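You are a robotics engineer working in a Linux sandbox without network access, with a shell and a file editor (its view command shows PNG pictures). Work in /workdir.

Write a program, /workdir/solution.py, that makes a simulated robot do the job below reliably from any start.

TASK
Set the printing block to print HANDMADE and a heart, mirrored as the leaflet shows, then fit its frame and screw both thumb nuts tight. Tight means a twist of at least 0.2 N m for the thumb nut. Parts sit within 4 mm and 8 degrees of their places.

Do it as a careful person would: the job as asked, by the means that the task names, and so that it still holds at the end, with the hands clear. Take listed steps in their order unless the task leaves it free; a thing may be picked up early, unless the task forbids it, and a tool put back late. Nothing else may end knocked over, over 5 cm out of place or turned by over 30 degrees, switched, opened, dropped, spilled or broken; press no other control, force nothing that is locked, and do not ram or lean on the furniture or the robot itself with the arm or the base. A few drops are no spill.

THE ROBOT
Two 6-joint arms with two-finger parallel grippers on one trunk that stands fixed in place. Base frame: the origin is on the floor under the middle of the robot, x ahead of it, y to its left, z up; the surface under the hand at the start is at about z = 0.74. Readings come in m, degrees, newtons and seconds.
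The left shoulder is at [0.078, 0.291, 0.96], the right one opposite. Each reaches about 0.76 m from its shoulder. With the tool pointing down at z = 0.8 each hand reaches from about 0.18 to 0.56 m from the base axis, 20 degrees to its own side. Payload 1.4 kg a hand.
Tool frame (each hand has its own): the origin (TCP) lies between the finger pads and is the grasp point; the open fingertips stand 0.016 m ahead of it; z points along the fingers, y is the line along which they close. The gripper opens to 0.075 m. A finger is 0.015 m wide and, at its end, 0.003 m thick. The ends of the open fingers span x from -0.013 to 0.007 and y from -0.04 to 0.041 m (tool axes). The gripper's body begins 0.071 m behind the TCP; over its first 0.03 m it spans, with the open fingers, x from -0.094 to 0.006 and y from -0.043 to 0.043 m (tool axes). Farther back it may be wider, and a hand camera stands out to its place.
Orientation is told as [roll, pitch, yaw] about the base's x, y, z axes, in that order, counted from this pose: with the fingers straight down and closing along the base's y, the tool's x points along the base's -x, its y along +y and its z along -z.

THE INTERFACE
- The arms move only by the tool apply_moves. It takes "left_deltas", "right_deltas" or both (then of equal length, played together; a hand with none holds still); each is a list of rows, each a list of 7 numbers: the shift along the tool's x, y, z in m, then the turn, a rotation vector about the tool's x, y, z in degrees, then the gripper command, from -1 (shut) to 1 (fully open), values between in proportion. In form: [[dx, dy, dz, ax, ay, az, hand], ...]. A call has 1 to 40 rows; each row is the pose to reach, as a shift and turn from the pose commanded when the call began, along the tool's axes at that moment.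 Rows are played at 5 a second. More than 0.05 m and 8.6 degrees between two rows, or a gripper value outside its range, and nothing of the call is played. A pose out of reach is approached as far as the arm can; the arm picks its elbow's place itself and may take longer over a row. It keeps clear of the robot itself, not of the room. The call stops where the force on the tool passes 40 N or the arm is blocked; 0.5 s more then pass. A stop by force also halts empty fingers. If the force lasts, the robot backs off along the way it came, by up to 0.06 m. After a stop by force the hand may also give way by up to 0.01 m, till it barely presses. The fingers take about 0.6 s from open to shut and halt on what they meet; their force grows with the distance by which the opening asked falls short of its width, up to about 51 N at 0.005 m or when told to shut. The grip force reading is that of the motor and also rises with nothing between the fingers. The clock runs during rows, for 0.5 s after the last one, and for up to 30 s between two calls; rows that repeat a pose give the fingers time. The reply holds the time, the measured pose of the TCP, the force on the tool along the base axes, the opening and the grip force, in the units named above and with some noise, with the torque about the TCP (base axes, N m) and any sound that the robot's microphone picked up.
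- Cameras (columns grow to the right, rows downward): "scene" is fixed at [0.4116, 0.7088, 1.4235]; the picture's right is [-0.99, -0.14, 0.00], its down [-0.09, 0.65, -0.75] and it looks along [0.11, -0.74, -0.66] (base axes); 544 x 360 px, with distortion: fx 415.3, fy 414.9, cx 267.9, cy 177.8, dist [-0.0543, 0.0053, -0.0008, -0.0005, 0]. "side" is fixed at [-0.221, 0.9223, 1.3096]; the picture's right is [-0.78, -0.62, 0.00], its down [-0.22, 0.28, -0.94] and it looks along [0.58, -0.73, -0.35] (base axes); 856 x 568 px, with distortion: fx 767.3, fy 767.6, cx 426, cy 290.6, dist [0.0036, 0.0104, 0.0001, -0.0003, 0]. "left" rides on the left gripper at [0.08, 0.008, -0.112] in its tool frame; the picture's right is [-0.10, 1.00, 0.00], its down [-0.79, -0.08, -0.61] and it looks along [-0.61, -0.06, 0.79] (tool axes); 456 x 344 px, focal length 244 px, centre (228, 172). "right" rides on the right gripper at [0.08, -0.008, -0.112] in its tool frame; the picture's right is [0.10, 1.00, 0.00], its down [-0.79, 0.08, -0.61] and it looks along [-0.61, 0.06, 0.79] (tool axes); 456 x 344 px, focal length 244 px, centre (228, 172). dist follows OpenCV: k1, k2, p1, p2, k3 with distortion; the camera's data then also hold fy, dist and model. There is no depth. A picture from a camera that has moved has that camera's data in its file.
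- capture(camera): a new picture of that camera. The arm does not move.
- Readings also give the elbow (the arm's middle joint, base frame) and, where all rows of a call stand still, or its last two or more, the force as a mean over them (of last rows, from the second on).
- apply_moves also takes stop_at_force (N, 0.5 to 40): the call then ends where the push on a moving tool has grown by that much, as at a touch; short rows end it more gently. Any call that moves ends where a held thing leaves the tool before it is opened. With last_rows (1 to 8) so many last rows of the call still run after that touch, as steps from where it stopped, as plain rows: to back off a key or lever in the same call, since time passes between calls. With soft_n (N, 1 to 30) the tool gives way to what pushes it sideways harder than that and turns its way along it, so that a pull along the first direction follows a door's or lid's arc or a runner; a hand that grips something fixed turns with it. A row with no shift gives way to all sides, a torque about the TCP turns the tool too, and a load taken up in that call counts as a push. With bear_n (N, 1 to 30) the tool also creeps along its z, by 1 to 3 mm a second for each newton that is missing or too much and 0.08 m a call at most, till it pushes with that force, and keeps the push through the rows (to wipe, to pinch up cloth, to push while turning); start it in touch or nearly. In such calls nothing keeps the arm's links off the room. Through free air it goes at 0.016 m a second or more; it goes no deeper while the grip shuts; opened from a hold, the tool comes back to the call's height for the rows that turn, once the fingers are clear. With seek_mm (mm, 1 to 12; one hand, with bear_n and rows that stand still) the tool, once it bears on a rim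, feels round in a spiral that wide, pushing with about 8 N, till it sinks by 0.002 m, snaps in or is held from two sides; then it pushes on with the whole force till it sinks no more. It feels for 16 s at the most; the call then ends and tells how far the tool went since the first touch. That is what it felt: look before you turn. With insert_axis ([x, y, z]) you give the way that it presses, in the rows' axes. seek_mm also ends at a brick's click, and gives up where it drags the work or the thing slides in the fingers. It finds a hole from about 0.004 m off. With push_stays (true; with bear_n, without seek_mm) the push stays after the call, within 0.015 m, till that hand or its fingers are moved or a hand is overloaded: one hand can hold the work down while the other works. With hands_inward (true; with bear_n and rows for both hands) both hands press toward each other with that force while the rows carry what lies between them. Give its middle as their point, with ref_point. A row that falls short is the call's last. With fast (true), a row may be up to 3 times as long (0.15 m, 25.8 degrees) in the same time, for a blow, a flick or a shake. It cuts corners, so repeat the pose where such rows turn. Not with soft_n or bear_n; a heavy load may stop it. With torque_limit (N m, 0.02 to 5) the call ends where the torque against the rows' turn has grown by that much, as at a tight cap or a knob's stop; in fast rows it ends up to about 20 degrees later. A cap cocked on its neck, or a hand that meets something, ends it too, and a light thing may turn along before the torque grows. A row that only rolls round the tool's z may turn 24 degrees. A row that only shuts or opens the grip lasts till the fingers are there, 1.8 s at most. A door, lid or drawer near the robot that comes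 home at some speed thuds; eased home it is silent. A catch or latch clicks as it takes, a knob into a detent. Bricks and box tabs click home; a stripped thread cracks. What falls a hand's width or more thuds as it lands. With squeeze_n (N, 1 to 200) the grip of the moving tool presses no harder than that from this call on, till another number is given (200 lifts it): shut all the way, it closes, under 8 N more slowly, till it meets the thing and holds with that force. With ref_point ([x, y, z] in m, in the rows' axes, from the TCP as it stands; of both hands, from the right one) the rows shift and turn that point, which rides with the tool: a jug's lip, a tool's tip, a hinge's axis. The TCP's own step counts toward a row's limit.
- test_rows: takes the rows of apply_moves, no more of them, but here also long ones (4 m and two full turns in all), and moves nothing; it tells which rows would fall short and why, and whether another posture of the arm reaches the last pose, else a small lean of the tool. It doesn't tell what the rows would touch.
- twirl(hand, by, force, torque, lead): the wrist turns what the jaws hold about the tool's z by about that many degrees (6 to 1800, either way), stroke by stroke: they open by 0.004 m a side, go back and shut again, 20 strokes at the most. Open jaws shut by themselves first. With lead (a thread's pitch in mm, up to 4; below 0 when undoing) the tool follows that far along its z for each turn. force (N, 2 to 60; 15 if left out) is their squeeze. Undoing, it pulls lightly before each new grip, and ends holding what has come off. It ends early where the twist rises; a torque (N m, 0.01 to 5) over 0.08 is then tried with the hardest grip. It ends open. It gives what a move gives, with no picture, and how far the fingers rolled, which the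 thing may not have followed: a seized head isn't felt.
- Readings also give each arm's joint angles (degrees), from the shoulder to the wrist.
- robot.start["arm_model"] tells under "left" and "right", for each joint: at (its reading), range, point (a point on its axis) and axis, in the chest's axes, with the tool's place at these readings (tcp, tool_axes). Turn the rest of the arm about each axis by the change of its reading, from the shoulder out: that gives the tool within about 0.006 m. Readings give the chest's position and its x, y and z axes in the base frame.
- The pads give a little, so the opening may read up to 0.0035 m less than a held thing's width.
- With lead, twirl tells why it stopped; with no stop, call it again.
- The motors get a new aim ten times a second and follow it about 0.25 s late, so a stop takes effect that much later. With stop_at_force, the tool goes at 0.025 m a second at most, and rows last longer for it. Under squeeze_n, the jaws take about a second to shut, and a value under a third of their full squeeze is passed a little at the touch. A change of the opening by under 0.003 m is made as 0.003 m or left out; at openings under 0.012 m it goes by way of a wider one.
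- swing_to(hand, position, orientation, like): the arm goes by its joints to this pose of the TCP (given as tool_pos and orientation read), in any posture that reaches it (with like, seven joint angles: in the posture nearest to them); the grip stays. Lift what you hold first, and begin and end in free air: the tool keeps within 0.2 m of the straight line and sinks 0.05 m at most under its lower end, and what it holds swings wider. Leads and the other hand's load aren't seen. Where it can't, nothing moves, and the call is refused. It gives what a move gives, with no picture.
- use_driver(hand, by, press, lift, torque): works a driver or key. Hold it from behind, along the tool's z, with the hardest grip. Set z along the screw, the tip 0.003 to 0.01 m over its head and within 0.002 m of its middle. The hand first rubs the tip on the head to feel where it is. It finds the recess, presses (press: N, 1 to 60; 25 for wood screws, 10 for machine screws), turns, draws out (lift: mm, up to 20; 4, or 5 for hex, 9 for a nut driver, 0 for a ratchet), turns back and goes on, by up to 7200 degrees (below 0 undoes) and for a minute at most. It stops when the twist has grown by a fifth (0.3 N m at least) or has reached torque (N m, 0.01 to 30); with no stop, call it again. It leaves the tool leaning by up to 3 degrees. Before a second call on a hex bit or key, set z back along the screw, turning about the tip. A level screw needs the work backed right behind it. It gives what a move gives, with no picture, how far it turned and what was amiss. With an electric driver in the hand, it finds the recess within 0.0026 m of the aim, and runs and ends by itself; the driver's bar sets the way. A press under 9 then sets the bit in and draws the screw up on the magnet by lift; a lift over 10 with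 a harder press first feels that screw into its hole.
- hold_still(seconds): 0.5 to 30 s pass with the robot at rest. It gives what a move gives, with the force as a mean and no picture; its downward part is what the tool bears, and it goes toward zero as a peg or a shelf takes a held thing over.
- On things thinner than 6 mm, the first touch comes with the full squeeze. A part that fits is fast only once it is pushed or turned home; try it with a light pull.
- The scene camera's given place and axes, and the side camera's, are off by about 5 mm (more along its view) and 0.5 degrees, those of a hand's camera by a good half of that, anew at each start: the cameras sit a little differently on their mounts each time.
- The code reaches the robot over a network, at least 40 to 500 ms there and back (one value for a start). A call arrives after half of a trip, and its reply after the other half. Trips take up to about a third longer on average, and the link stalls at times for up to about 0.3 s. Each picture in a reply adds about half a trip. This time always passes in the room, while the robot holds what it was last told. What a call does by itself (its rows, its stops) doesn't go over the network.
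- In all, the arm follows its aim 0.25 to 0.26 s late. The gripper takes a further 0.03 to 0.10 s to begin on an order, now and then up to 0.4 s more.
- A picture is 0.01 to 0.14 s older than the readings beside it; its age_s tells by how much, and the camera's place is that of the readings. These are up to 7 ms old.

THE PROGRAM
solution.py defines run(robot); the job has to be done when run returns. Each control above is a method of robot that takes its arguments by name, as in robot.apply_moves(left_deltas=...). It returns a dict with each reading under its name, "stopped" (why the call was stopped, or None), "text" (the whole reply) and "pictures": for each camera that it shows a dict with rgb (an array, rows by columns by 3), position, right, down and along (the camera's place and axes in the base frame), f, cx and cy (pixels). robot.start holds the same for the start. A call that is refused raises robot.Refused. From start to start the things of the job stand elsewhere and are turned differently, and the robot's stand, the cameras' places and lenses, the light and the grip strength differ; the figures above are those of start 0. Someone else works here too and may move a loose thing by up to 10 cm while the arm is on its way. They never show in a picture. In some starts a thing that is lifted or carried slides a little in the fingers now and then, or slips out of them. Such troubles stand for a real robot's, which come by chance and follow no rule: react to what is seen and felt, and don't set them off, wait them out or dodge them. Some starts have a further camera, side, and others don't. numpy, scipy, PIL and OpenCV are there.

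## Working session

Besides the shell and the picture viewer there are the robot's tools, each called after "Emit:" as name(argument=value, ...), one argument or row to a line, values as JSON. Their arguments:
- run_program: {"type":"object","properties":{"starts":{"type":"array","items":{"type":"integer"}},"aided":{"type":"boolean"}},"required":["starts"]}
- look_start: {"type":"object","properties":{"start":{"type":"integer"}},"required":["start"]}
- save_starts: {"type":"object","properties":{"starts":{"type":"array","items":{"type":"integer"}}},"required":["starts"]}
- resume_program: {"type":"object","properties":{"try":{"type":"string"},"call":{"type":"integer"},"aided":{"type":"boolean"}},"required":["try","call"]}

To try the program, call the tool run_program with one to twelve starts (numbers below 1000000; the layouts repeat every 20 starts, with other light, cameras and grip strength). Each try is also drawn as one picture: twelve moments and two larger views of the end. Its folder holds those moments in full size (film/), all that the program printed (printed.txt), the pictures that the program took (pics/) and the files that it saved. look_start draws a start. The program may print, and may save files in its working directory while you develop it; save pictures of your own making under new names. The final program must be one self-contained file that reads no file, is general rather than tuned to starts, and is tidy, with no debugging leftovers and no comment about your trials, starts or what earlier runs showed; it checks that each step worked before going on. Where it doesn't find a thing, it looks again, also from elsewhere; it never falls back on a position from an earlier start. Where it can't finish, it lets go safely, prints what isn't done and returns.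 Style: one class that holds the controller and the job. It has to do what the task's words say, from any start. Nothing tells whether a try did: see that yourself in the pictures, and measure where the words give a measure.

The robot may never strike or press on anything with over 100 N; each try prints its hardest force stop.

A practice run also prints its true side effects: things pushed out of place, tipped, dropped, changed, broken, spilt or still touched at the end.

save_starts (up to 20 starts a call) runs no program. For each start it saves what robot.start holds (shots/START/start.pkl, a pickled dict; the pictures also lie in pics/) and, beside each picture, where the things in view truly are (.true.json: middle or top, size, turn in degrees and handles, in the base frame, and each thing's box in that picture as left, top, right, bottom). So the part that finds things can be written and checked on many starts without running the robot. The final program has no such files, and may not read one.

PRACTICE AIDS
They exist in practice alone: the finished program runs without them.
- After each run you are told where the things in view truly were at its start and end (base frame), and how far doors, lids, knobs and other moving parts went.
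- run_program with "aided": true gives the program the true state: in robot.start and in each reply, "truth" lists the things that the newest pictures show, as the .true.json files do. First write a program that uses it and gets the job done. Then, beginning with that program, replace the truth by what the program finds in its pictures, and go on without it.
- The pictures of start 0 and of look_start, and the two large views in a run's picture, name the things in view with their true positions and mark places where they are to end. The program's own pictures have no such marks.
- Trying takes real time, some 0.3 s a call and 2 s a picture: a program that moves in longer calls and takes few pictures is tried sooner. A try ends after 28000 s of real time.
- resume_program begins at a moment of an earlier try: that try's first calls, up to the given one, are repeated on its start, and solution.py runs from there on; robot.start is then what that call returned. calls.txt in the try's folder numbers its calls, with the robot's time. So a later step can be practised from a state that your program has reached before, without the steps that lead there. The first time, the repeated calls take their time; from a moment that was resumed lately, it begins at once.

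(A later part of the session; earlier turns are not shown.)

Emit:
run_program(
  starts=[100,107,108,111,112,113,114,115,116,117,118,119],
  aided=false,
)

```text
start 100: the program ran to its end; ended at 1296 s after 545 calls; force stops 0; side effects: none; picture: runs/035_start100/film.png
truly, at the start (base frame, m): type holder middle [0.478, 0.076, 0.768], turned -89.0 degrees; letter h block middle [0.561, -0.107, 0.766], turned -83.0 degrees; letter a block middle [0.484, 0.322, 0.766], turned -87.0 degrees; letter n block middle [0.555, 0.263, 0.766], turned -92.0 degrees; letter d block middle [0.415, 0.26, 0.766], turned -85.0 degrees; letter m block middle [0.491, -0.108, 0.766], turned -93.0 degrees; letter a block middle [0.492, -0.168, 0.766], turned -86.0 degrees; letter d block middle [0.562, -0.167, 0.766], turned 88.0 degrees; letter e block middle [0.421, -0.11, 0.766], turned 94.0 degrees; heart block middle [0.485, 0.262, 0.766], turned 91.0 degrees; locking frame middle [0.613, 0.079, 0.763], turned -89.0 degrees; thumb nut middle [0.404, 0.119, 0.754], turned -89.0 degrees; thumb nut middle [0.406, 0.031, 0.754], turned -89.0 degrees; letter t block middle [0.414, 0.32, 0.766], turned -95.0 degrees; letter k block middle [0.422, -0.17, 0.766], turned -89.0 degrees; printing project board middle [0.523, 0.077, 0.751], turned -89.0 degrees
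truly, at the end (base frame, m): type holder middle [0.481, 0.073, 0.768], turned -90.0 degrees; letter h block middle [0.481, 0.009, 0.778], turned -90.0 degrees; letter a block middle [0.481, 0.025, 0.778], turned -90.0 degrees; letter n block middle [0.481, 0.041, 0.778], turned -90.0 degrees; letter d block middle [0.481, 0.057, 0.778], turned -90.0 degrees; letter m block middle [0.481, 0.073, 0.778], turned -90.0 degrees; letter a block middle [0.481, 0.089, 0.778], turned -90.0 degrees; letter d block middle [0.481, 0.105, 0.778], turned -90.0 degrees; letter e block middle [0.481, 0.121, 0.778], turned -90.0 degrees; heart block middle [0.481, 0.137, 0.778], turned -90.0 degrees; locking frame middle [0.481, 0.074, 0.775], turned -90.0 degrees; thumb nut middle [0.481, 0.183, 0.784], turned -75.0 degrees; thumb nut middle [0.481, -0.037, 0.784], turned -106.0 degrees; letter t block middle [0.414, 0.32, 0.766], turned -95.0 degrees; letter k block middle [0.423, -0.17, 0.766], turned -89.0 degrees; letter l block middle [0.554, 0.322, 0.766], turned -84.0 degrees
The printing block is set. Twist on the nuts: 0.39 and 0.38 N m.
calls 545 pics 132 cpu 63

start 107: the program ran to its end; ended at 1162 s after 538 calls; force stops 0; side effects: none; picture: runs/035_start107/film.png
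truly, at the start (base frame, m): type holder middle [0.477, 0.082, 0.768], turned -91.0 degrees; letter h block middle [0.555, -0.104, 0.766], turned -85.0 degrees; letter a block middle [0.49, 0.326, 0.766], turned -89.0 degrees; letter n block middle [0.559, 0.266, 0.766], turned -94.0 degrees; letter d block middle [0.419, 0.267, 0.766], turned -87.0 degrees; letter m block middle [0.485, -0.104, 0.766], turned -95.0 degrees; letter a block middle [0.485, -0.164, 0.766], turned -88.0 degrees; letter d block middle [0.555, -0.164, 0.766], turned 86.0 degrees; letter e block middle [0.415, -0.103, 0.766], turned 92.0 degrees; heart block middle [0.489, 0.266, 0.766], turned 89.0 degrees; locking frame middle [0.612, 0.08, 0.763], turned -91.0 degrees; thumb nut middle [0.405, 0.126, 0.754], turned -91.0 degrees; thumb nut middle [0.404, 0.038, 0.754], turned -91.0 degrees; letter t block middle [0.42, 0.327, 0.766], turned -97.0 degrees; letter l block middle [0.56, 0.326, 0.766], turned -86.0 degrees; printing project board middle [0.522, 0.081, 0.751], turned -91.0 degrees
truly, at the end (base frame, m): type holder middle [0.481, 0.082, 0.768], turned -92.0 degrees; letter h block middle [0.479, 0.018, 0.778], turned -92.0 degrees; letter a block middle [0.479, 0.034, 0.778], turned -92.0 degrees; letter n block middle [0.48, 0.05, 0.778], turned -92.0 degrees; letter d block middle [0.48, 0.066, 0.778], turned -92.0 degrees; letter m block middle [0.481, 0.082, 0.778], turned -92.0 degrees; letter a block middle [0.482, 0.098, 0.778], turned -92.0 degrees; letter d block middle [0.482, 0.114, 0.778], turned -92.0 degrees; letter e block middle [0.483, 0.13, 0.778], turned -92.0 degrees; heart block middle [0.483, 0.146, 0.778], turned -92.0 degrees; locking frame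 middle [0.481, 0.082, 0.775], turned -92.0 degrees; thumb nut middle [0.485, 0.192, 0.784], turned -134.0 degrees; thumb nut middle [0.477, -0.028, 0.784], turned -108.0 degrees; letter t block middle [0.42, 0.327, 0.766], turned -97.0 degrees; letter k block middle [0.415, -0.162, 0.766], turned -91.0 degrees; letter l block middle [0.56, 0.326, 0.766], turned -86.0 degrees
The printing block is set. Twist on the nuts: 0.40 and 0.39 N m.
calls 538 pics 120 cpu 43

start 108: the program ran to its end; ended at 1285 s after 624 calls; force stops 0; side effects: none; picture: runs/035_start108/film.png
truly, at the start (base frame, m): type holder middle [0.488, 0.079, 0.768], turned -88.0 degrees; letter h block middle [0.575, -0.103, 0.766], turned -82.0 degrees; letter a block middle [0.488, 0.324, 0.766], turned -86.0 degrees; letter n block middle [0.56, 0.267, 0.766], turned -91.0 degrees; letter d block middle [0.42, 0.261, 0.766], turned -84.0 degrees; letter m block middle [0.505, -0.106, 0.766], turned -92.0 degrees; letter a block middle [0.508, -0.166, 0.766], turned -85.0 degrees; letter d block middle [0.578, -0.163, 0.766], turned 89.0 degrees; letter e block middle [0.436, -0.109, 0.766], turned 95.0 degrees; heart block middle [0.49, 0.264, 0.766], turned 92.0 degrees; locking frame middle [0.623, 0.084, 0.763], turned -88.0 degrees; thumb nut middle [0.413, 0.119, 0.754], turned -88.0 degrees; thumb nut middle [0.417, 0.032, 0.754], turned -88.0 degrees; letter t block middle [0.418, 0.321, 0.766], turned -94.0 degrees; letter k block middle [0.438, -0.169, 0.766], turned -88.0 degrees; printing project board middle [0.533, 0.08, 0.751], turned -88.0 degrees
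truly, at the end (base frame, m): type holder middle [0.489, 0.078, 0.768], turned -89.0 degrees; letter h block middle [0.49, 0.015, 0.778], turned -89.0 degrees; letter a block middle [0.49, 0.031, 0.778], turned -89.0 degrees; letter n block middle [0.489, 0.047, 0.778], turned -89.0 degrees; letter d block middle [0.489, 0.063, 0.778], turned -89.0 degrees; letter m block middle [0.489, 0.079, 0.778], turned -89.0 degrees; letter a block middle [0.489, 0.095, 0.778], turned -89.0 degrees; letter d block middle [0.489, 0.111, 0.778], turned -89.0 degrees; letter e block middle [0.488, 0.126, 0.778], turned -89.0 degrees; heart block middle [0.488, 0.142, 0.778], turned -89.0 degrees; locking frame middle [0.489, 0.078, 0.775], turned -89.0 degrees; thumb nut middle [0.488, 0.188, 0.784], turned -105.0 degrees; thumb nut middle [0.491, -0.032, 0.784], turned -102.0 degrees; letter t block middle [0.418, 0.321, 0.766], turned -94.0 degrees; letter l block middle [0.558, 0.327, 0.766], turned -83.0 degrees; letter k block middle [0.438, -0.169, 0.766], turned -88.0 degrees
An attempt to screw the right nut tight failed: a pose is out of reach.
The printing block is set. Twist on the nuts: 0.37 and 0.35 N m.
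calls 624 pics 136 cpu 55

start 111: the program ran to its end; ended at 1170 s after 558 calls; force stops 0; side effects: none; picture: runs/035_start111/film.png
truly, at the start (base frame, m): type holder middle [0.469, 0.071, 0.768], turned -88.0 degrees; letter h block middle [0.557, -0.111, 0.766], turned -82.0 degrees; letter a block middle [0.47, 0.316, 0.766], turned -86.0 degrees; letter n block middle [0.542, 0.259, 0.766], turned -91.0 degrees; letter d block middle [0.402, 0.253, 0.766], turned -84.0 degrees; letter m block middle [0.487, -0.114, 0.766], turned -92.0 degrees; letter a block middle [0.489, -0.174, 0.766], turned -85.0 degrees; letter d block middle [0.559, -0.171, 0.766], turned 89.0 degrees; letter e block middle [0.417, -0.116, 0.766], turned 95.0 degrees; heart block middle [0.472, 0.256, 0.766], turned 92.0 degrees; locking frame middle [0.604, 0.076, 0.763], turned -88.0 degrees; thumb nut middle [0.395, 0.112, 0.754], turned -88.0 degrees; thumb nut middle [0.398, 0.024, 0.754], turned -88.0 degrees; letter t block middle [0.4, 0.313, 0.766], turned -94.0 degrees; letter l block middle [0.539, 0.319, 0.766], turned -83.0 degrees; printing project board middle [0.514, 0.073, 0.751], turned -88.0 degrees
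truly, at the end (base frame, m): type holder middle [0.473, 0.068, 0.768], turned -90.0 degrees; letter h block middle [0.474, 0.004, 0.778], turned -90.0 degrees; letter a block middle [0.474, 0.02, 0.778], turned -90.0 degrees; letter n block middle [0.474, 0.036, 0.778], turned -90.0 degrees; letter d block middle [0.474, 0.052, 0.778], turned -90.0 degrees; letter m block middle [0.474, 0.068, 0.778], turned -89.0 degrees; letter a block middle [0.473, 0.084, 0.778], turned -89.0 degrees; letter d block middle [0.473, 0.1, 0.778], turned -89.0 degrees; letter e block middle [0.473, 0.115, 0.778], turned -89.0 degrees; heart block middle [0.473, 0.131, 0.778], turned -90.0 degrees; locking frame middle [0.474, 0.068, 0.775], turned -90.0 degrees; thumb nut middle [0.472, 0.178, 0.784], turned -105.0 degrees; thumb nut middle [0.474, -0.042, 0.784], turned -69.0 degrees; letter t block middle [0.4, 0.313, 0.766], turned -94.0 degrees; letter k block middle [0.419, -0.176, 0.766], turned -88.0 degrees; letter l block middle [0.54, 0.319, 0.766], turned -83.0 degrees
An attempt to fit the frame failed: the left hand lost its part.
The printing block is set. Twist on the nuts: 0.37 and 0.39 N m.
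calls 558 pics 112 cpu 55

start 112: the program ran to its end; ended at 1216 s after 534 calls; force stops 1, the hardest at 40 N; side effects: none; picture: runs/035_start112/film.png
truly, at the start (base frame, m): type holder middle [0.471, 0.06, 0.768], turned -91.0 degrees; letter h block middle [0.549, -0.126, 0.766], turned -85.0 degrees; letter a block middle [0.485, 0.305, 0.766], turned -89.0 degrees; letter n block middle [0.554, 0.244, 0.766], turned -94.0 degrees; letter d block middle [0.414, 0.246, 0.766], turned -87.0 degrees; letter m block middle [0.479, -0.125, 0.766], turned -95.0 degrees; letter a block middle [0.478, -0.185, 0.766], turned -88.0 degrees; letter d block middle [0.548, -0.186, 0.766], turned 86.0 degrees; letter e block middle [0.409, -0.124, 0.766], turned 92.0 degrees; heart block middle [0.484, 0.245, 0.766], turned 89.0 degrees; locking frame middle [0.606, 0.058, 0.763], turned -91.0 degrees; thumb nut middle [0.399, 0.105, 0.754], turned -91.0 degrees; thumb nut middle [0.398, 0.017, 0.754], turned -91.0 degrees; letter t block middle [0.415, 0.306, 0.766], turned -97.0 degrees; letter l block middle [0.555, 0.304, 0.766], turned -86.0 degrees; printing project board middle [0.516, 0.059, 0.751], turned -91.0 degrees
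truly, at the end (base frame, m): type holder middle [0.472, 0.06, 0.768], turned -92.0 degrees; letter h block middle [0.47, -0.004, 0.778], turned -92.0 degrees; letter a block middle [0.471, 0.012, 0.778], turned -92.0 degrees; letter n block middle [0.471, 0.028, 0.778], turned -92.0 degrees; letter d block middle [0.472, 0.044, 0.778], turned -92.0 degrees; letter m block middle [0.472, 0.06, 0.778], turned -92.0 degrees; letter a block middle [0.473, 0.075, 0.778], turned -92.0 degrees; letter d block middle [0.473, 0.091, 0.778], turned -92.0 degrees; letter e block middle [0.474, 0.107, 0.778], turned -92.0 degrees; heart block middle [0.474, 0.123, 0.778], turned -92.0 degrees; locking frame middle [0.472, 0.06, 0.775], turned -92.0 degrees; thumb nut middle [0.476, 0.17, 0.784], turned -103.0 degrees; thumb nut middle [0.468, -0.05, 0.784], turned -121.0 degrees; letter t block middle [0.415, 0.305, 0.766], turned -97.0 degrees; letter k block middle [0.408, -0.185, 0.766], turned -91.0 degrees; letter l block middle [0.555, 0.303, 0.766], turned -86.0 degrees
An attempt to set the E in place 8 failed: the left arm stopped: stopped in row 1 (left hand): the force on the tool passed its limit at 40 N (the readings are from after the stop); the commanded pose is now the measured one.
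The printing block is set. Twist on the nuts: 0.38 and 0.41 N m.
calls 534 pics 122 cpu 47

start 113: the program ran to its end; ended at 1139 s after 513 calls; force stops 0; side effects: none; picture: runs/035_start113/film.png
truly, at the start (base frame, m): type holder middle [0.467, 0.038, 0.768], turned -92.0 degrees; letter h block middle [0.542, -0.15, 0.766], turned -86.0 degrees; letter a block middle [0.484, 0.282, 0.766], turned -90.0 degrees; letter n block middle [0.552, 0.22, 0.766], turned -95.0 degrees; letter d block middle [0.413, 0.224, 0.766], turned -88.0 degrees; letter m block middle [0.472, -0.148, 0.766], turned -96.0 degrees; letter a block middle [0.47, -0.208, 0.766], turned -89.0 degrees; letter d block middle [0.54, -0.21, 0.766], turned 85.0 degrees; letter e block middle [0.402, -0.146, 0.766], turned 91.0 degrees; heart block middle [0.483, 0.222, 0.766], turned 88.0 degrees; locking frame middle [0.602, 0.034, 0.763], turned -92.0 degrees; thumb nut middle [0.395, 0.084, 0.754], turned -92.0 degrees; thumb nut middle [0.393, -0.004, 0.754], turned -92.0 degrees; letter t block middle [0.414, 0.284, 0.766], turned -98.0 degrees; letter k block middle [0.4, -0.206, 0.766], turned -92.0 degrees; printing project board middle [0.512, 0.036, 0.751], turned -92.0 degrees
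truly, at the end (base frame, m): type holder middle [0.471, 0.036, 0.768], turned -93.0 degrees; letter h block middle [0.468, -0.029, 0.778], turned -93.0 degrees; letter a block middle [0.469, -0.013, 0.778], turned -93.0 degrees; letter n block middle [0.469, 0.003, 0.778], turned -93.0 degrees; letter d block middle [0.47, 0.019, 0.778], turned -93.0 degrees; letter m block middle [0.471, 0.034, 0.778], turned -93.0 degrees; letter a block middle [0.472, 0.05, 0.778], turned -93.0 degrees; letter d block middle [0.473, 0.066, 0.778], turned -92.0 degrees; letter e block middle [0.473, 0.082, 0.778], turned -92.0 degrees; heart block middle [0.474, 0.098, 0.778], turned -92.0 degrees; locking frame middle [0.471, 0.035, 0.775], turned -93.0 degrees; thumb nut middle [0.476, 0.145, 0.784], turned -93.0 degrees; thumb nut middle [0.466, -0.074, 0.784], turned -146.0 degrees; letter t block middle [0.414, 0.284, 0.766], turned -98.0 degrees; letter k block middle [0.4, -0.206, 0.766], turned -92.0 degrees; letter l block middle [0.554, 0.28, 0.766], turned -87.0 degrees
An attempt to set the M in place 5 failed: the fingers would catch the next block.
An attempt to set the A in place 6 failed: the fingers would catch the next block.
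The printing block is set. Twist on the nuts: 0.41 and 0.36 N m.
calls 513 pics 116 cpu 47

start 114: the program ran to its end; ended at 1167 s after 523 calls; force stops 0; side effects: none; picture: runs/035_start114/film.png
truly, at the start (base frame, m): type holder middle [0.471, 0.066, 0.768], turned -91.0 degrees; letter h block middle [0.546, -0.12, 0.766], turned -85.0 degrees; letter a block middle [0.487, 0.311, 0.766], turned -89.0 degrees; letter n block middle [0.555, 0.249, 0.766], turned -94.0 degrees; letter d block middle [0.415, 0.253, 0.766], turned -87.0 degrees; letter m block middle [0.476, -0.119, 0.766], turned -95.0 degrees; letter a block middle [0.475, -0.179, 0.766], turned -88.0 degrees; letter d block middle [0.545, -0.18, 0.766], turned 86.0 degrees; letter e block middle [0.406, -0.117, 0.766], turned 92.0 degrees; heart block middle [0.485, 0.251, 0.766], turned 89.0 degrees; locking frame middle [0.606, 0.063, 0.763], turned -91.0 degrees; thumb nut middle [0.399, 0.112, 0.754], turned -91.0 degrees; thumb nut middle [0.397, 0.024, 0.754], turned -91.0 degrees; letter t block middle [0.417, 0.313, 0.766], turned -97.0 degrees; letter l block middle [0.557, 0.309, 0.766], turned -86.0 degrees; printing project board middle [0.516, 0.065, 0.751], turned -91.0 degrees
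truly, at the end (base frame, m): type holder middle [0.473, 0.072, 0.768], turned -92.0 degrees; letter h block middle [0.47, 0.01, 0.778], turned -92.0 degrees; letter a block middle [0.471, 0.026, 0.778], turned -92.0 degrees; letter n block middle [0.471, 0.042, 0.778], turned -92.0 degrees; letter d block middle [0.472, 0.057, 0.778], turned -92.0 degrees; letter m block middle [0.472, 0.073, 0.778], turned -92.0 degrees; letter a block middle [0.473, 0.089, 0.778], turned -92.0 degrees; letter d block middle [0.474, 0.105, 0.778], turned -92.0 degrees; letter e block middle [0.474, 0.121, 0.778], turned -92.0 degrees; heart block middle [0.475, 0.136, 0.778], turned -92.0 degrees; locking frame middle [0.473, 0.073, 0.775], turned -92.0 degrees; thumb nut middle [0.476, 0.182, 0.784], turned -124.0 degrees; thumb nut middle [0.469, -0.038, 0.784], turned -89.0 degrees; letter t block middle [0.417, 0.313, 0.766], turned -97.0 degrees; letter k block middle [0.405, -0.177, 0.766], turned -91.0 degrees; letter l block middle [0.557, 0.309, 0.766], turned -86.0 degrees
An attempt to set the right nut on its stud failed: the nut lies otherwise than planned.
The printing block is set. Twist on the nuts: 0.41 and 0.39 N m.
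calls 523 pics 117 cpu 43

start 115: the program ran to its end; ended at 1192 s after 550 calls; force stops 0; side effects: none; picture: runs/035_start115/film.png
truly, at the start (base frame, m): type holder middle [0.47, 0.083, 0.768], turned -87.0 degrees; letter h block middle [0.56, -0.097, 0.766], turned -81.0 degrees; letter a block middle [0.465, 0.328, 0.766], turned -85.0 degrees; letter n block middle [0.538, 0.272, 0.766], turned -90.0 degrees; letter d block middle [0.399, 0.264, 0.766], turned -83.0 degrees; letter m block middle [0.491, -0.101, 0.766], turned -91.0 degrees; letter a block middle [0.494, -0.161, 0.766], turned -84.0 degrees; letter d block middle [0.564, -0.157, 0.766], turned 90.0 degrees; letter e block middle [0.421, -0.105, 0.766], turned 96.0 degrees; heart block middle [0.468, 0.268, 0.766], turned 93.0 degrees; locking frame middle [0.604, 0.091, 0.763], turned -87.0 degrees; thumb nut middle [0.394, 0.123, 0.754], turned -87.0 degrees; thumb nut middle [0.399, 0.035, 0.754], turned -87.0 degrees; letter t block middle [0.395, 0.324, 0.766], turned -93.0 degrees; printing project board middle [0.514, 0.086, 0.751], turned -87.0 degrees; letter k block middle [0.424, -0.165, 0.766], turned -87.0 degrees
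truly, at the end (base frame, m): type holder middle [0.471, 0.082, 0.768], turned -87.0 degrees; letter h block middle [0.474, 0.019, 0.778], turned -87.0 degrees; letter a block middle [0.473, 0.035, 0.778], turned -87.0 degrees; letter n block middle [0.472, 0.051, 0.778], turned -87.0 degrees; letter d block middle [0.471, 0.066, 0.778], turned -87.0 degrees; letter m block middle [0.47, 0.082, 0.778], turned -87.0 degrees; letter a block middle [0.469, 0.098, 0.778], turned -87.0 degrees; letter d block middle [0.468, 0.114, 0.778], turned -87.0 degrees; letter e block middle [0.468, 0.13, 0.778], turned -87.0 degrees; heart block middle [0.467, 0.146, 0.778], turned -87.0 degrees; locking frame middle [0.47, 0.082, 0.775], turned -87.0 degrees; thumb nut middle [0.465, 0.192, 0.784], turned -91.0 degrees; thumb nut middle [0.477, -0.028, 0.784], turned -79.0 degrees; letter t block middle [0.395, 0.323, 0.766], turned -93.0 degrees; letter l block middle [0.535, 0.332, 0.766], turned -82.0 degrees; letter k block middle [0.425, -0.165, 0.766], turned -87.0 degrees
An attempt to set the A in place 6 failed: the fingers would catch the next block.
The printing block is set. Twist on the nuts: 0.39 and 0.39 N m.
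calls 550 pics 119 cpu 67

start 116: the program ran to its end; ended at 1260 s after 558 calls; force stops 0; side effects: none; picture: runs/035_start116/film.png
truly, at the start (base frame, m): type holder middle [0.491, 0.058, 0.768], turned -88.0 degrees; letter h block middle [0.577, -0.124, 0.766], turned -82.0 degrees; letter a block middle [0.493, 0.304, 0.766], turned -86.0 degrees; letter n block middle [0.565, 0.246, 0.766], turned -91.0 degrees; letter d block middle [0.425, 0.241, 0.766], turned -84.0 degrees; letter m block middle [0.507, -0.126, 0.766], turned -92.0 degrees; letter a block middle [0.509, -0.186, 0.766], turned -85.0 degrees; letter d block middle [0.579, -0.184, 0.766], turned 89.0 degrees; letter e block middle [0.437, -0.128, 0.766], turned 95.0 degrees; heart block middle [0.495, 0.244, 0.766], turned 92.0 degrees; locking frame middle [0.626, 0.063, 0.763], turned -88.0 degrees; thumb nut middle [0.417, 0.1, 0.754], turned -88.0 degrees; thumb nut middle [0.419, 0.012, 0.754], turned -88.0 degrees; letter t block middle [0.423, 0.301, 0.766], turned -94.0 degrees; printing project board middle [0.536, 0.06, 0.751], turned -88.0 degrees; letter k block middle [0.439, -0.188, 0.766], turned -88.0 degrees
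truly, at the end (base frame, m): type holder middle [0.492, 0.054, 0.768], turned -91.0 degrees; letter h block middle [0.49, -0.01, 0.778], turned -92.0 degrees; letter a block middle [0.491, 0.006, 0.778], turned -91.0 degrees; letter n block middle [0.491, 0.022, 0.778], turned -91.0 degrees; letter d block middle [0.492, 0.038, 0.778], turned -91.0 degrees; letter m block middle [0.492, 0.053, 0.778], turned -91.0 degrees; letter a block middle [0.492, 0.069, 0.778], turned -91.0 degrees; letter d block middle [0.492, 0.085, 0.778], turned -91.0 degrees; letter e block middle [0.493, 0.101, 0.778], turned -91.0 degrees; heart block middle [0.493, 0.117, 0.778], turned -91.0 degrees; locking frame middle [0.492, 0.054, 0.775], turned -91.0 degrees; thumb nut middle [0.494, 0.164, 0.784], turned -46.0 degrees; thumb nut middle [0.489, -0.056, 0.784], turned -82.0 degrees; letter t block middle [0.423, 0.3, 0.766], turned -94.0 degrees; letter k block middle [0.439, -0.188, 0.766], turned -88.0 degrees; letter l block middle [0.563, 0.306, 0.766], turned -83.0 degrees
The printing block is set. Twist on the nuts: 0.40 and 0.37 N m.
calls 558 pics 125 cpu 49

start 117: the program ran to its end; ended at 1285 s after 571 calls; force stops 0; side effects: none; picture: runs/035_start117/film.png
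truly, at the start (base frame, m): type holder middle [0.469, 0.061, 0.768], turned -87.0 degrees; letter h block middle [0.558, -0.119, 0.766], turned -81.0 degrees; letter a block middle [0.467, 0.307, 0.766], turned -85.0 degrees; letter n block middle [0.54, 0.25, 0.766], turned -90.0 degrees; letter d block middle [0.4, 0.243, 0.766], turned -83.0 degrees; letter m block middle [0.489, -0.123, 0.766], turned -91.0 degrees; letter a block middle [0.492, -0.183, 0.766], turned -84.0 degrees; letter d block middle [0.561, -0.179, 0.766], turned 90.0 degrees; letter e block middle [0.419, -0.126, 0.766], turned 96.0 degrees; heart block middle [0.47, 0.247, 0.766], turned 93.0 degrees; locking frame middle [0.604, 0.068, 0.763], turned -87.0 degrees; thumb nut middle [0.394, 0.102, 0.754], turned -87.0 degrees; thumb nut middle [0.399, 0.014, 0.754], turned -87.0 degrees; letter t block middle [0.397, 0.303, 0.766], turned -93.0 degrees; letter l block middle [0.537, 0.31, 0.766], turned -82.0 degrees; printing project board middle [0.514, 0.064, 0.751], turned -87.0 degrees
truly, at the end (base frame, m): type holder middle [0.472, 0.061, 0.768], turned -89.0 degrees; letter h block middle [0.473, -0.003, 0.778], turned -89.0 degrees; letter a block middle [0.473, 0.013, 0.778], turned -89.0 degrees; letter n block middle [0.473, 0.029, 0.778], turned -89.0 degrees; letter d block middle [0.473, 0.044, 0.778], turned -89.0 degrees; letter m block middle [0.472, 0.06, 0.778], turned -89.0 degrees; letter a block middle [0.472, 0.076, 0.778], turned -89.0 degrees; letter d block middle [0.472, 0.092, 0.778], turned -89.0 degrees; letter e block middle [0.472, 0.108, 0.778], turned -89.0 degrees; heart block middle [0.472, 0.123, 0.778], turned -89.0 degrees; locking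 frame middle [0.472, 0.061, 0.775], turned -89.0 degrees; thumb nut middle [0.471, 0.171, 0.784], turned -76.0 degrees; thumb nut middle [0.474, -0.049, 0.784], turned -136.0 degrees; letter t block middle [0.398, 0.304, 0.766], turned -93.0 degrees; letter k block middle [0.422, -0.186, 0.766], turned -87.0 degrees; letter l block middle [0.537, 0.311, 0.766], turned -82.0 degrees
An attempt to press the frame down failed: the frame does not lie flat on the holder.
The printing block is set. Twist on the nuts: 0.37 and 0.42 N m.
calls 571 pics 140 cpu 57

start 118: the program ran to its end; ended at 1214 s after 547 calls; force stops 0; side effects: none; picture: runs/035_start118/film.png
truly, at the start (base frame, m): type holder middle [0.486, 0.044, 0.768], turned -90.0 degrees; letter h block middle [0.565, -0.141, 0.766], turned -84.0 degrees; letter a block middle [0.497, 0.289, 0.766], turned -88.0 degrees; letter n block middle [0.566, 0.229, 0.766], turned -93.0 degrees; letter d block middle [0.426, 0.229, 0.766], turned -86.0 degrees; letter m block middle [0.495, -0.141, 0.766], turned -94.0 degrees; letter a block middle [0.495, -0.201, 0.766], turned -87.0 degrees; letter d block middle [0.565, -0.201, 0.766], turned 87.0 degrees; letter e block middle [0.425, -0.141, 0.766], turned 93.0 degrees; heart block middle [0.496, 0.229, 0.766], turned 90.0 degrees; locking frame middle [0.621, 0.044, 0.763], turned -90.0 degrees; thumb nut middle [0.413, 0.089, 0.754], turned -90.0 degrees; thumb nut middle [0.412, 0.001, 0.754], turned -90.0 degrees; letter t block middle [0.427, 0.289, 0.766], turned -96.0 degrees; letter l block middle [0.567, 0.289, 0.766], turned -85.0 degrees; letter k block middle [0.425, -0.201, 0.766], turned -90.0 degrees
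truly, at the end (base frame, m): type holder middle [0.484, 0.04, 0.768], turned -91.0 degrees; letter h block middle [0.483, -0.024, 0.778], turned -91.0 degrees; letter a block middle [0.483, -0.008, 0.778], turned -91.0 degrees; letter n block middle [0.483, 0.008, 0.778], turned -91.0 degrees; letter d block middle [0.483, 0.024, 0.778], turned -91.0 degrees; letter m block middle [0.484, 0.04, 0.778], turned -91.0 degrees; letter a block middle [0.484, 0.055, 0.778], turned -91.0 degrees; letter d block middle [0.484, 0.071, 0.778], turned -91.0 degrees; letter e block middle [0.485, 0.087, 0.778], turned -91.0 degrees; heart block middle [0.485, 0.103, 0.778], turned -91.0 degrees; locking frame middle [0.484, 0.04, 0.775], turned -91.0 degrees; thumb nut middle [0.486, 0.15, 0.784], turned -15.0 degrees; thumb nut middle [0.482, -0.07, 0.784], turned -92.0 degrees; letter t block middle [0.427, 0.289, 0.766], turned -96.0 degrees; letter k block middle [0.425, -0.201, 0.766], turned -90.0 degrees; letter l block middle [0.567, 0.288, 0.766], turned -85.0 degrees
An attempt to set the M in place 5 failed: the fingers would catch the next block.
The printing block is set. Twist on the nuts: 0.38 and 0.36 N m.
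calls 547 pics 119 cpu 58

start 119: the program ran to its end; ended at 540 s after 156 calls; force stops 0; side effects: none; picture: runs/035_start119/film.png
truly, at the start (base frame, m): type holder middle [0.485, 0.025, 0.768], turned -87.0 degrees; letter h block middle [0.574, -0.156, 0.766], turned -81.0 degrees; letter a block middle [0.484, 0.27, 0.766], turned -85.0 degrees; letter n block middle [0.557, 0.214, 0.766], turned -90.0 degrees; letter d block middle [0.417, 0.207, 0.766], turned -83.0 degrees; letter m block middle [0.504, -0.159, 0.766], turned -91.0 degrees; letter a block middle [0.507, -0.219, 0.766], turned -84.0 degrees; letter d block middle [0.577, -0.216, 0.766], turned 90.0 degrees; letter e block middle [0.434, -0.162, 0.766], turned 96.0 degrees; heart block middle [0.487, 0.211, 0.766], turned 93.0 degrees; locking frame middle [0.62, 0.031, 0.763], turned -87.0 degrees; thumb nut middle [0.411, 0.066, 0.754], turned -87.0 degrees; thumb nut middle [0.415, -0.022, 0.754], turned -87.0 degrees; letter t block middle [0.414, 0.267, 0.766], turned -93.0 degrees; letter k block middle [0.437, -0.222, 0.766], turned -87.0 degrees; printing project board middle [0.53, 0.027, 0.751], turned -87.0 degrees
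truly, at the end (base frame, m): type holder middle [0.485, 0.025, 0.768], turned -87.0 degrees; letter h block middle [0.44, -0.115, 0.766], turned -85.0 degrees; letter a block middle [0.484, 0.27, 0.766], turned -85.0 degrees; letter n block middle [0.557, 0.214, 0.766], turned -90.0 degrees; letter d block middle [0.417, 0.207, 0.766], turned -83.0 degrees; letter m block middle [0.504, -0.159, 0.766], turned -91.0 degrees; letter a block middle [0.507, -0.219, 0.766], turned -84.0 degrees; letter d block middle [0.577, -0.216, 0.766], turned 90.0 degrees; letter e block middle [0.434, -0.162, 0.766], turned 96.0 degrees; heart block middle [0.487, 0.211, 0.766], turned 93.0 degrees; locking frame middle [0.62, 0.031, 0.763], turned -87.0 degrees; thumb nut middle [0.411, 0.066, 0.754], turned -87.0 degrees; thumb nut middle [0.415, -0.022, 0.754], turned -87.0 degrees; letter t block middle [0.414, 0.267, 0.766], turned -93.0 degrees; letter k block middle [0.437, -0.222, 0.766], turned -87.0 degrees; letter l block middle [0.554, 0.274, 0.766], turned -82.0 degrees
An attempt to set the H in place 1 failed: the block is not seen where it should be.
An attempt to set the H in place 1 failed: the block is not seen where it should be.
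An attempt to set the H in place 1 failed: the block is not seen where it should be.
An attempt to set the H in place 1 failed: the block is not seen where it should be.
An attempt to set the H in place 1 failed: the block is not seen where it should be.
An attempt to set the H in place 1 failed: the block is not seen where it should be.
An attempt to set the H in place 1 failed: the block is not seen where it should be.
An attempt to set the H in place 1 failed: the block is not seen where it should be.
An attempt to set the H in place 1 failed: the block is not seen where it should be.
An attempt to set the H in place 1 failed: the block is not seen where it should be.
An attempt to set the H in place 1 failed: the block is not seen where it should be.
Not done: set the H in place 1; set the A in place 2; set the N in place 3; set the D in place 4; set the M in place 5; set the A in place 6; set the D in place 7; set the E in place 8; set the heart in place 9; check the row; fit the frame; press the frame down; set the left nut on its stud; set the right nut on its stud; screw the left nut tight; screw the right nut tight; check the finished block.
calls 156 pics 62 cpu 82
```

```bash
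cd /workdir && cp -r src src_v7 && ls && ls runs/035_start119 && cat runs/035_start119/printed.txt | head -60 && wc -l src/*.py
```

```text
an.py
b1.py
b2.py
b3.py
b4.py
build.py
crop.py
dev.py
ed.py
ex2.py
ex3.py
exlib.py
fake.py
hk.py
kin.py
mont.py
pics
res.py
runs
shots
solution.py
src
src_v1
src_v2
src_v3
src_v4
src_v5
src_v6
src_v7
start0
t1.py
t10.py
t11.py
t12.py
t13.py
t14.py
t15.py
t16.py
t17.py
t18.py
t19.py
t2.py
t20.py
t21.py
t22.py
t23.py
t24.py
t25.py
t26.py
t27.py
t28.py
t29.py
t3.py
t4.py
t5.py
t6.py
t7.py
t8.py
t9.py
tmp
tr.py
x1.py
x2.py
x3.py
xd.py
xs.py
xt.py
calls.txt
film
film.png
log.pkl
pics
printed.txt
solution.py
trace.txt
An attempt to set the H in place 1 failed: the block is not seen where it should be.
An attempt to set the H in place 1 failed: the block is not seen where it should be.
An attempt to set the H in place 1 failed: the block is not seen where it should be.
An attempt to set the H in place 1 failed: the block is not seen where it should be.
An attempt to set the H in place 1 failed: the block is not seen where it should be.
An attempt to set the H in place 1 failed: the block is not seen where it should be.
An attempt to set the H in place 1 failed: the block is not seen where it should be.
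An attempt to set the H in place 1 failed: the block is not seen where it should be.
An attempt to set the H in place 1 failed: the block is not seen where it should be.
An attempt to set the H in place 1 failed: the block is not seen where it should be.
An attempt to set the H in place 1 failed: the block is not seen where it should be.
Not done: set the H in place 1; set the A in place 2; set the N in place 3; set the D in place 4; set the M in place 5; set the A in place 6; set the D in place 7; set the E in place 8; set the heart in place 9; check the row; fit the frame; press the frame down; set the left nut on its stud; set the right nut on its stud; screw the left nut tight; screw the right nut tight; check the finished block.
calls 156 pics 62 cpu 82
    20 src/p0_head.py
   308 src/p1_geom.py
   178 src/p2_vision.py
   160 src/p3_search.py
   205 src/p4_arms.py
   274 src/p5_look.py
   135 src/p6_plan.py
    80 src/p7_hand.py
   436 src/p8_job.py
  1796 total
```

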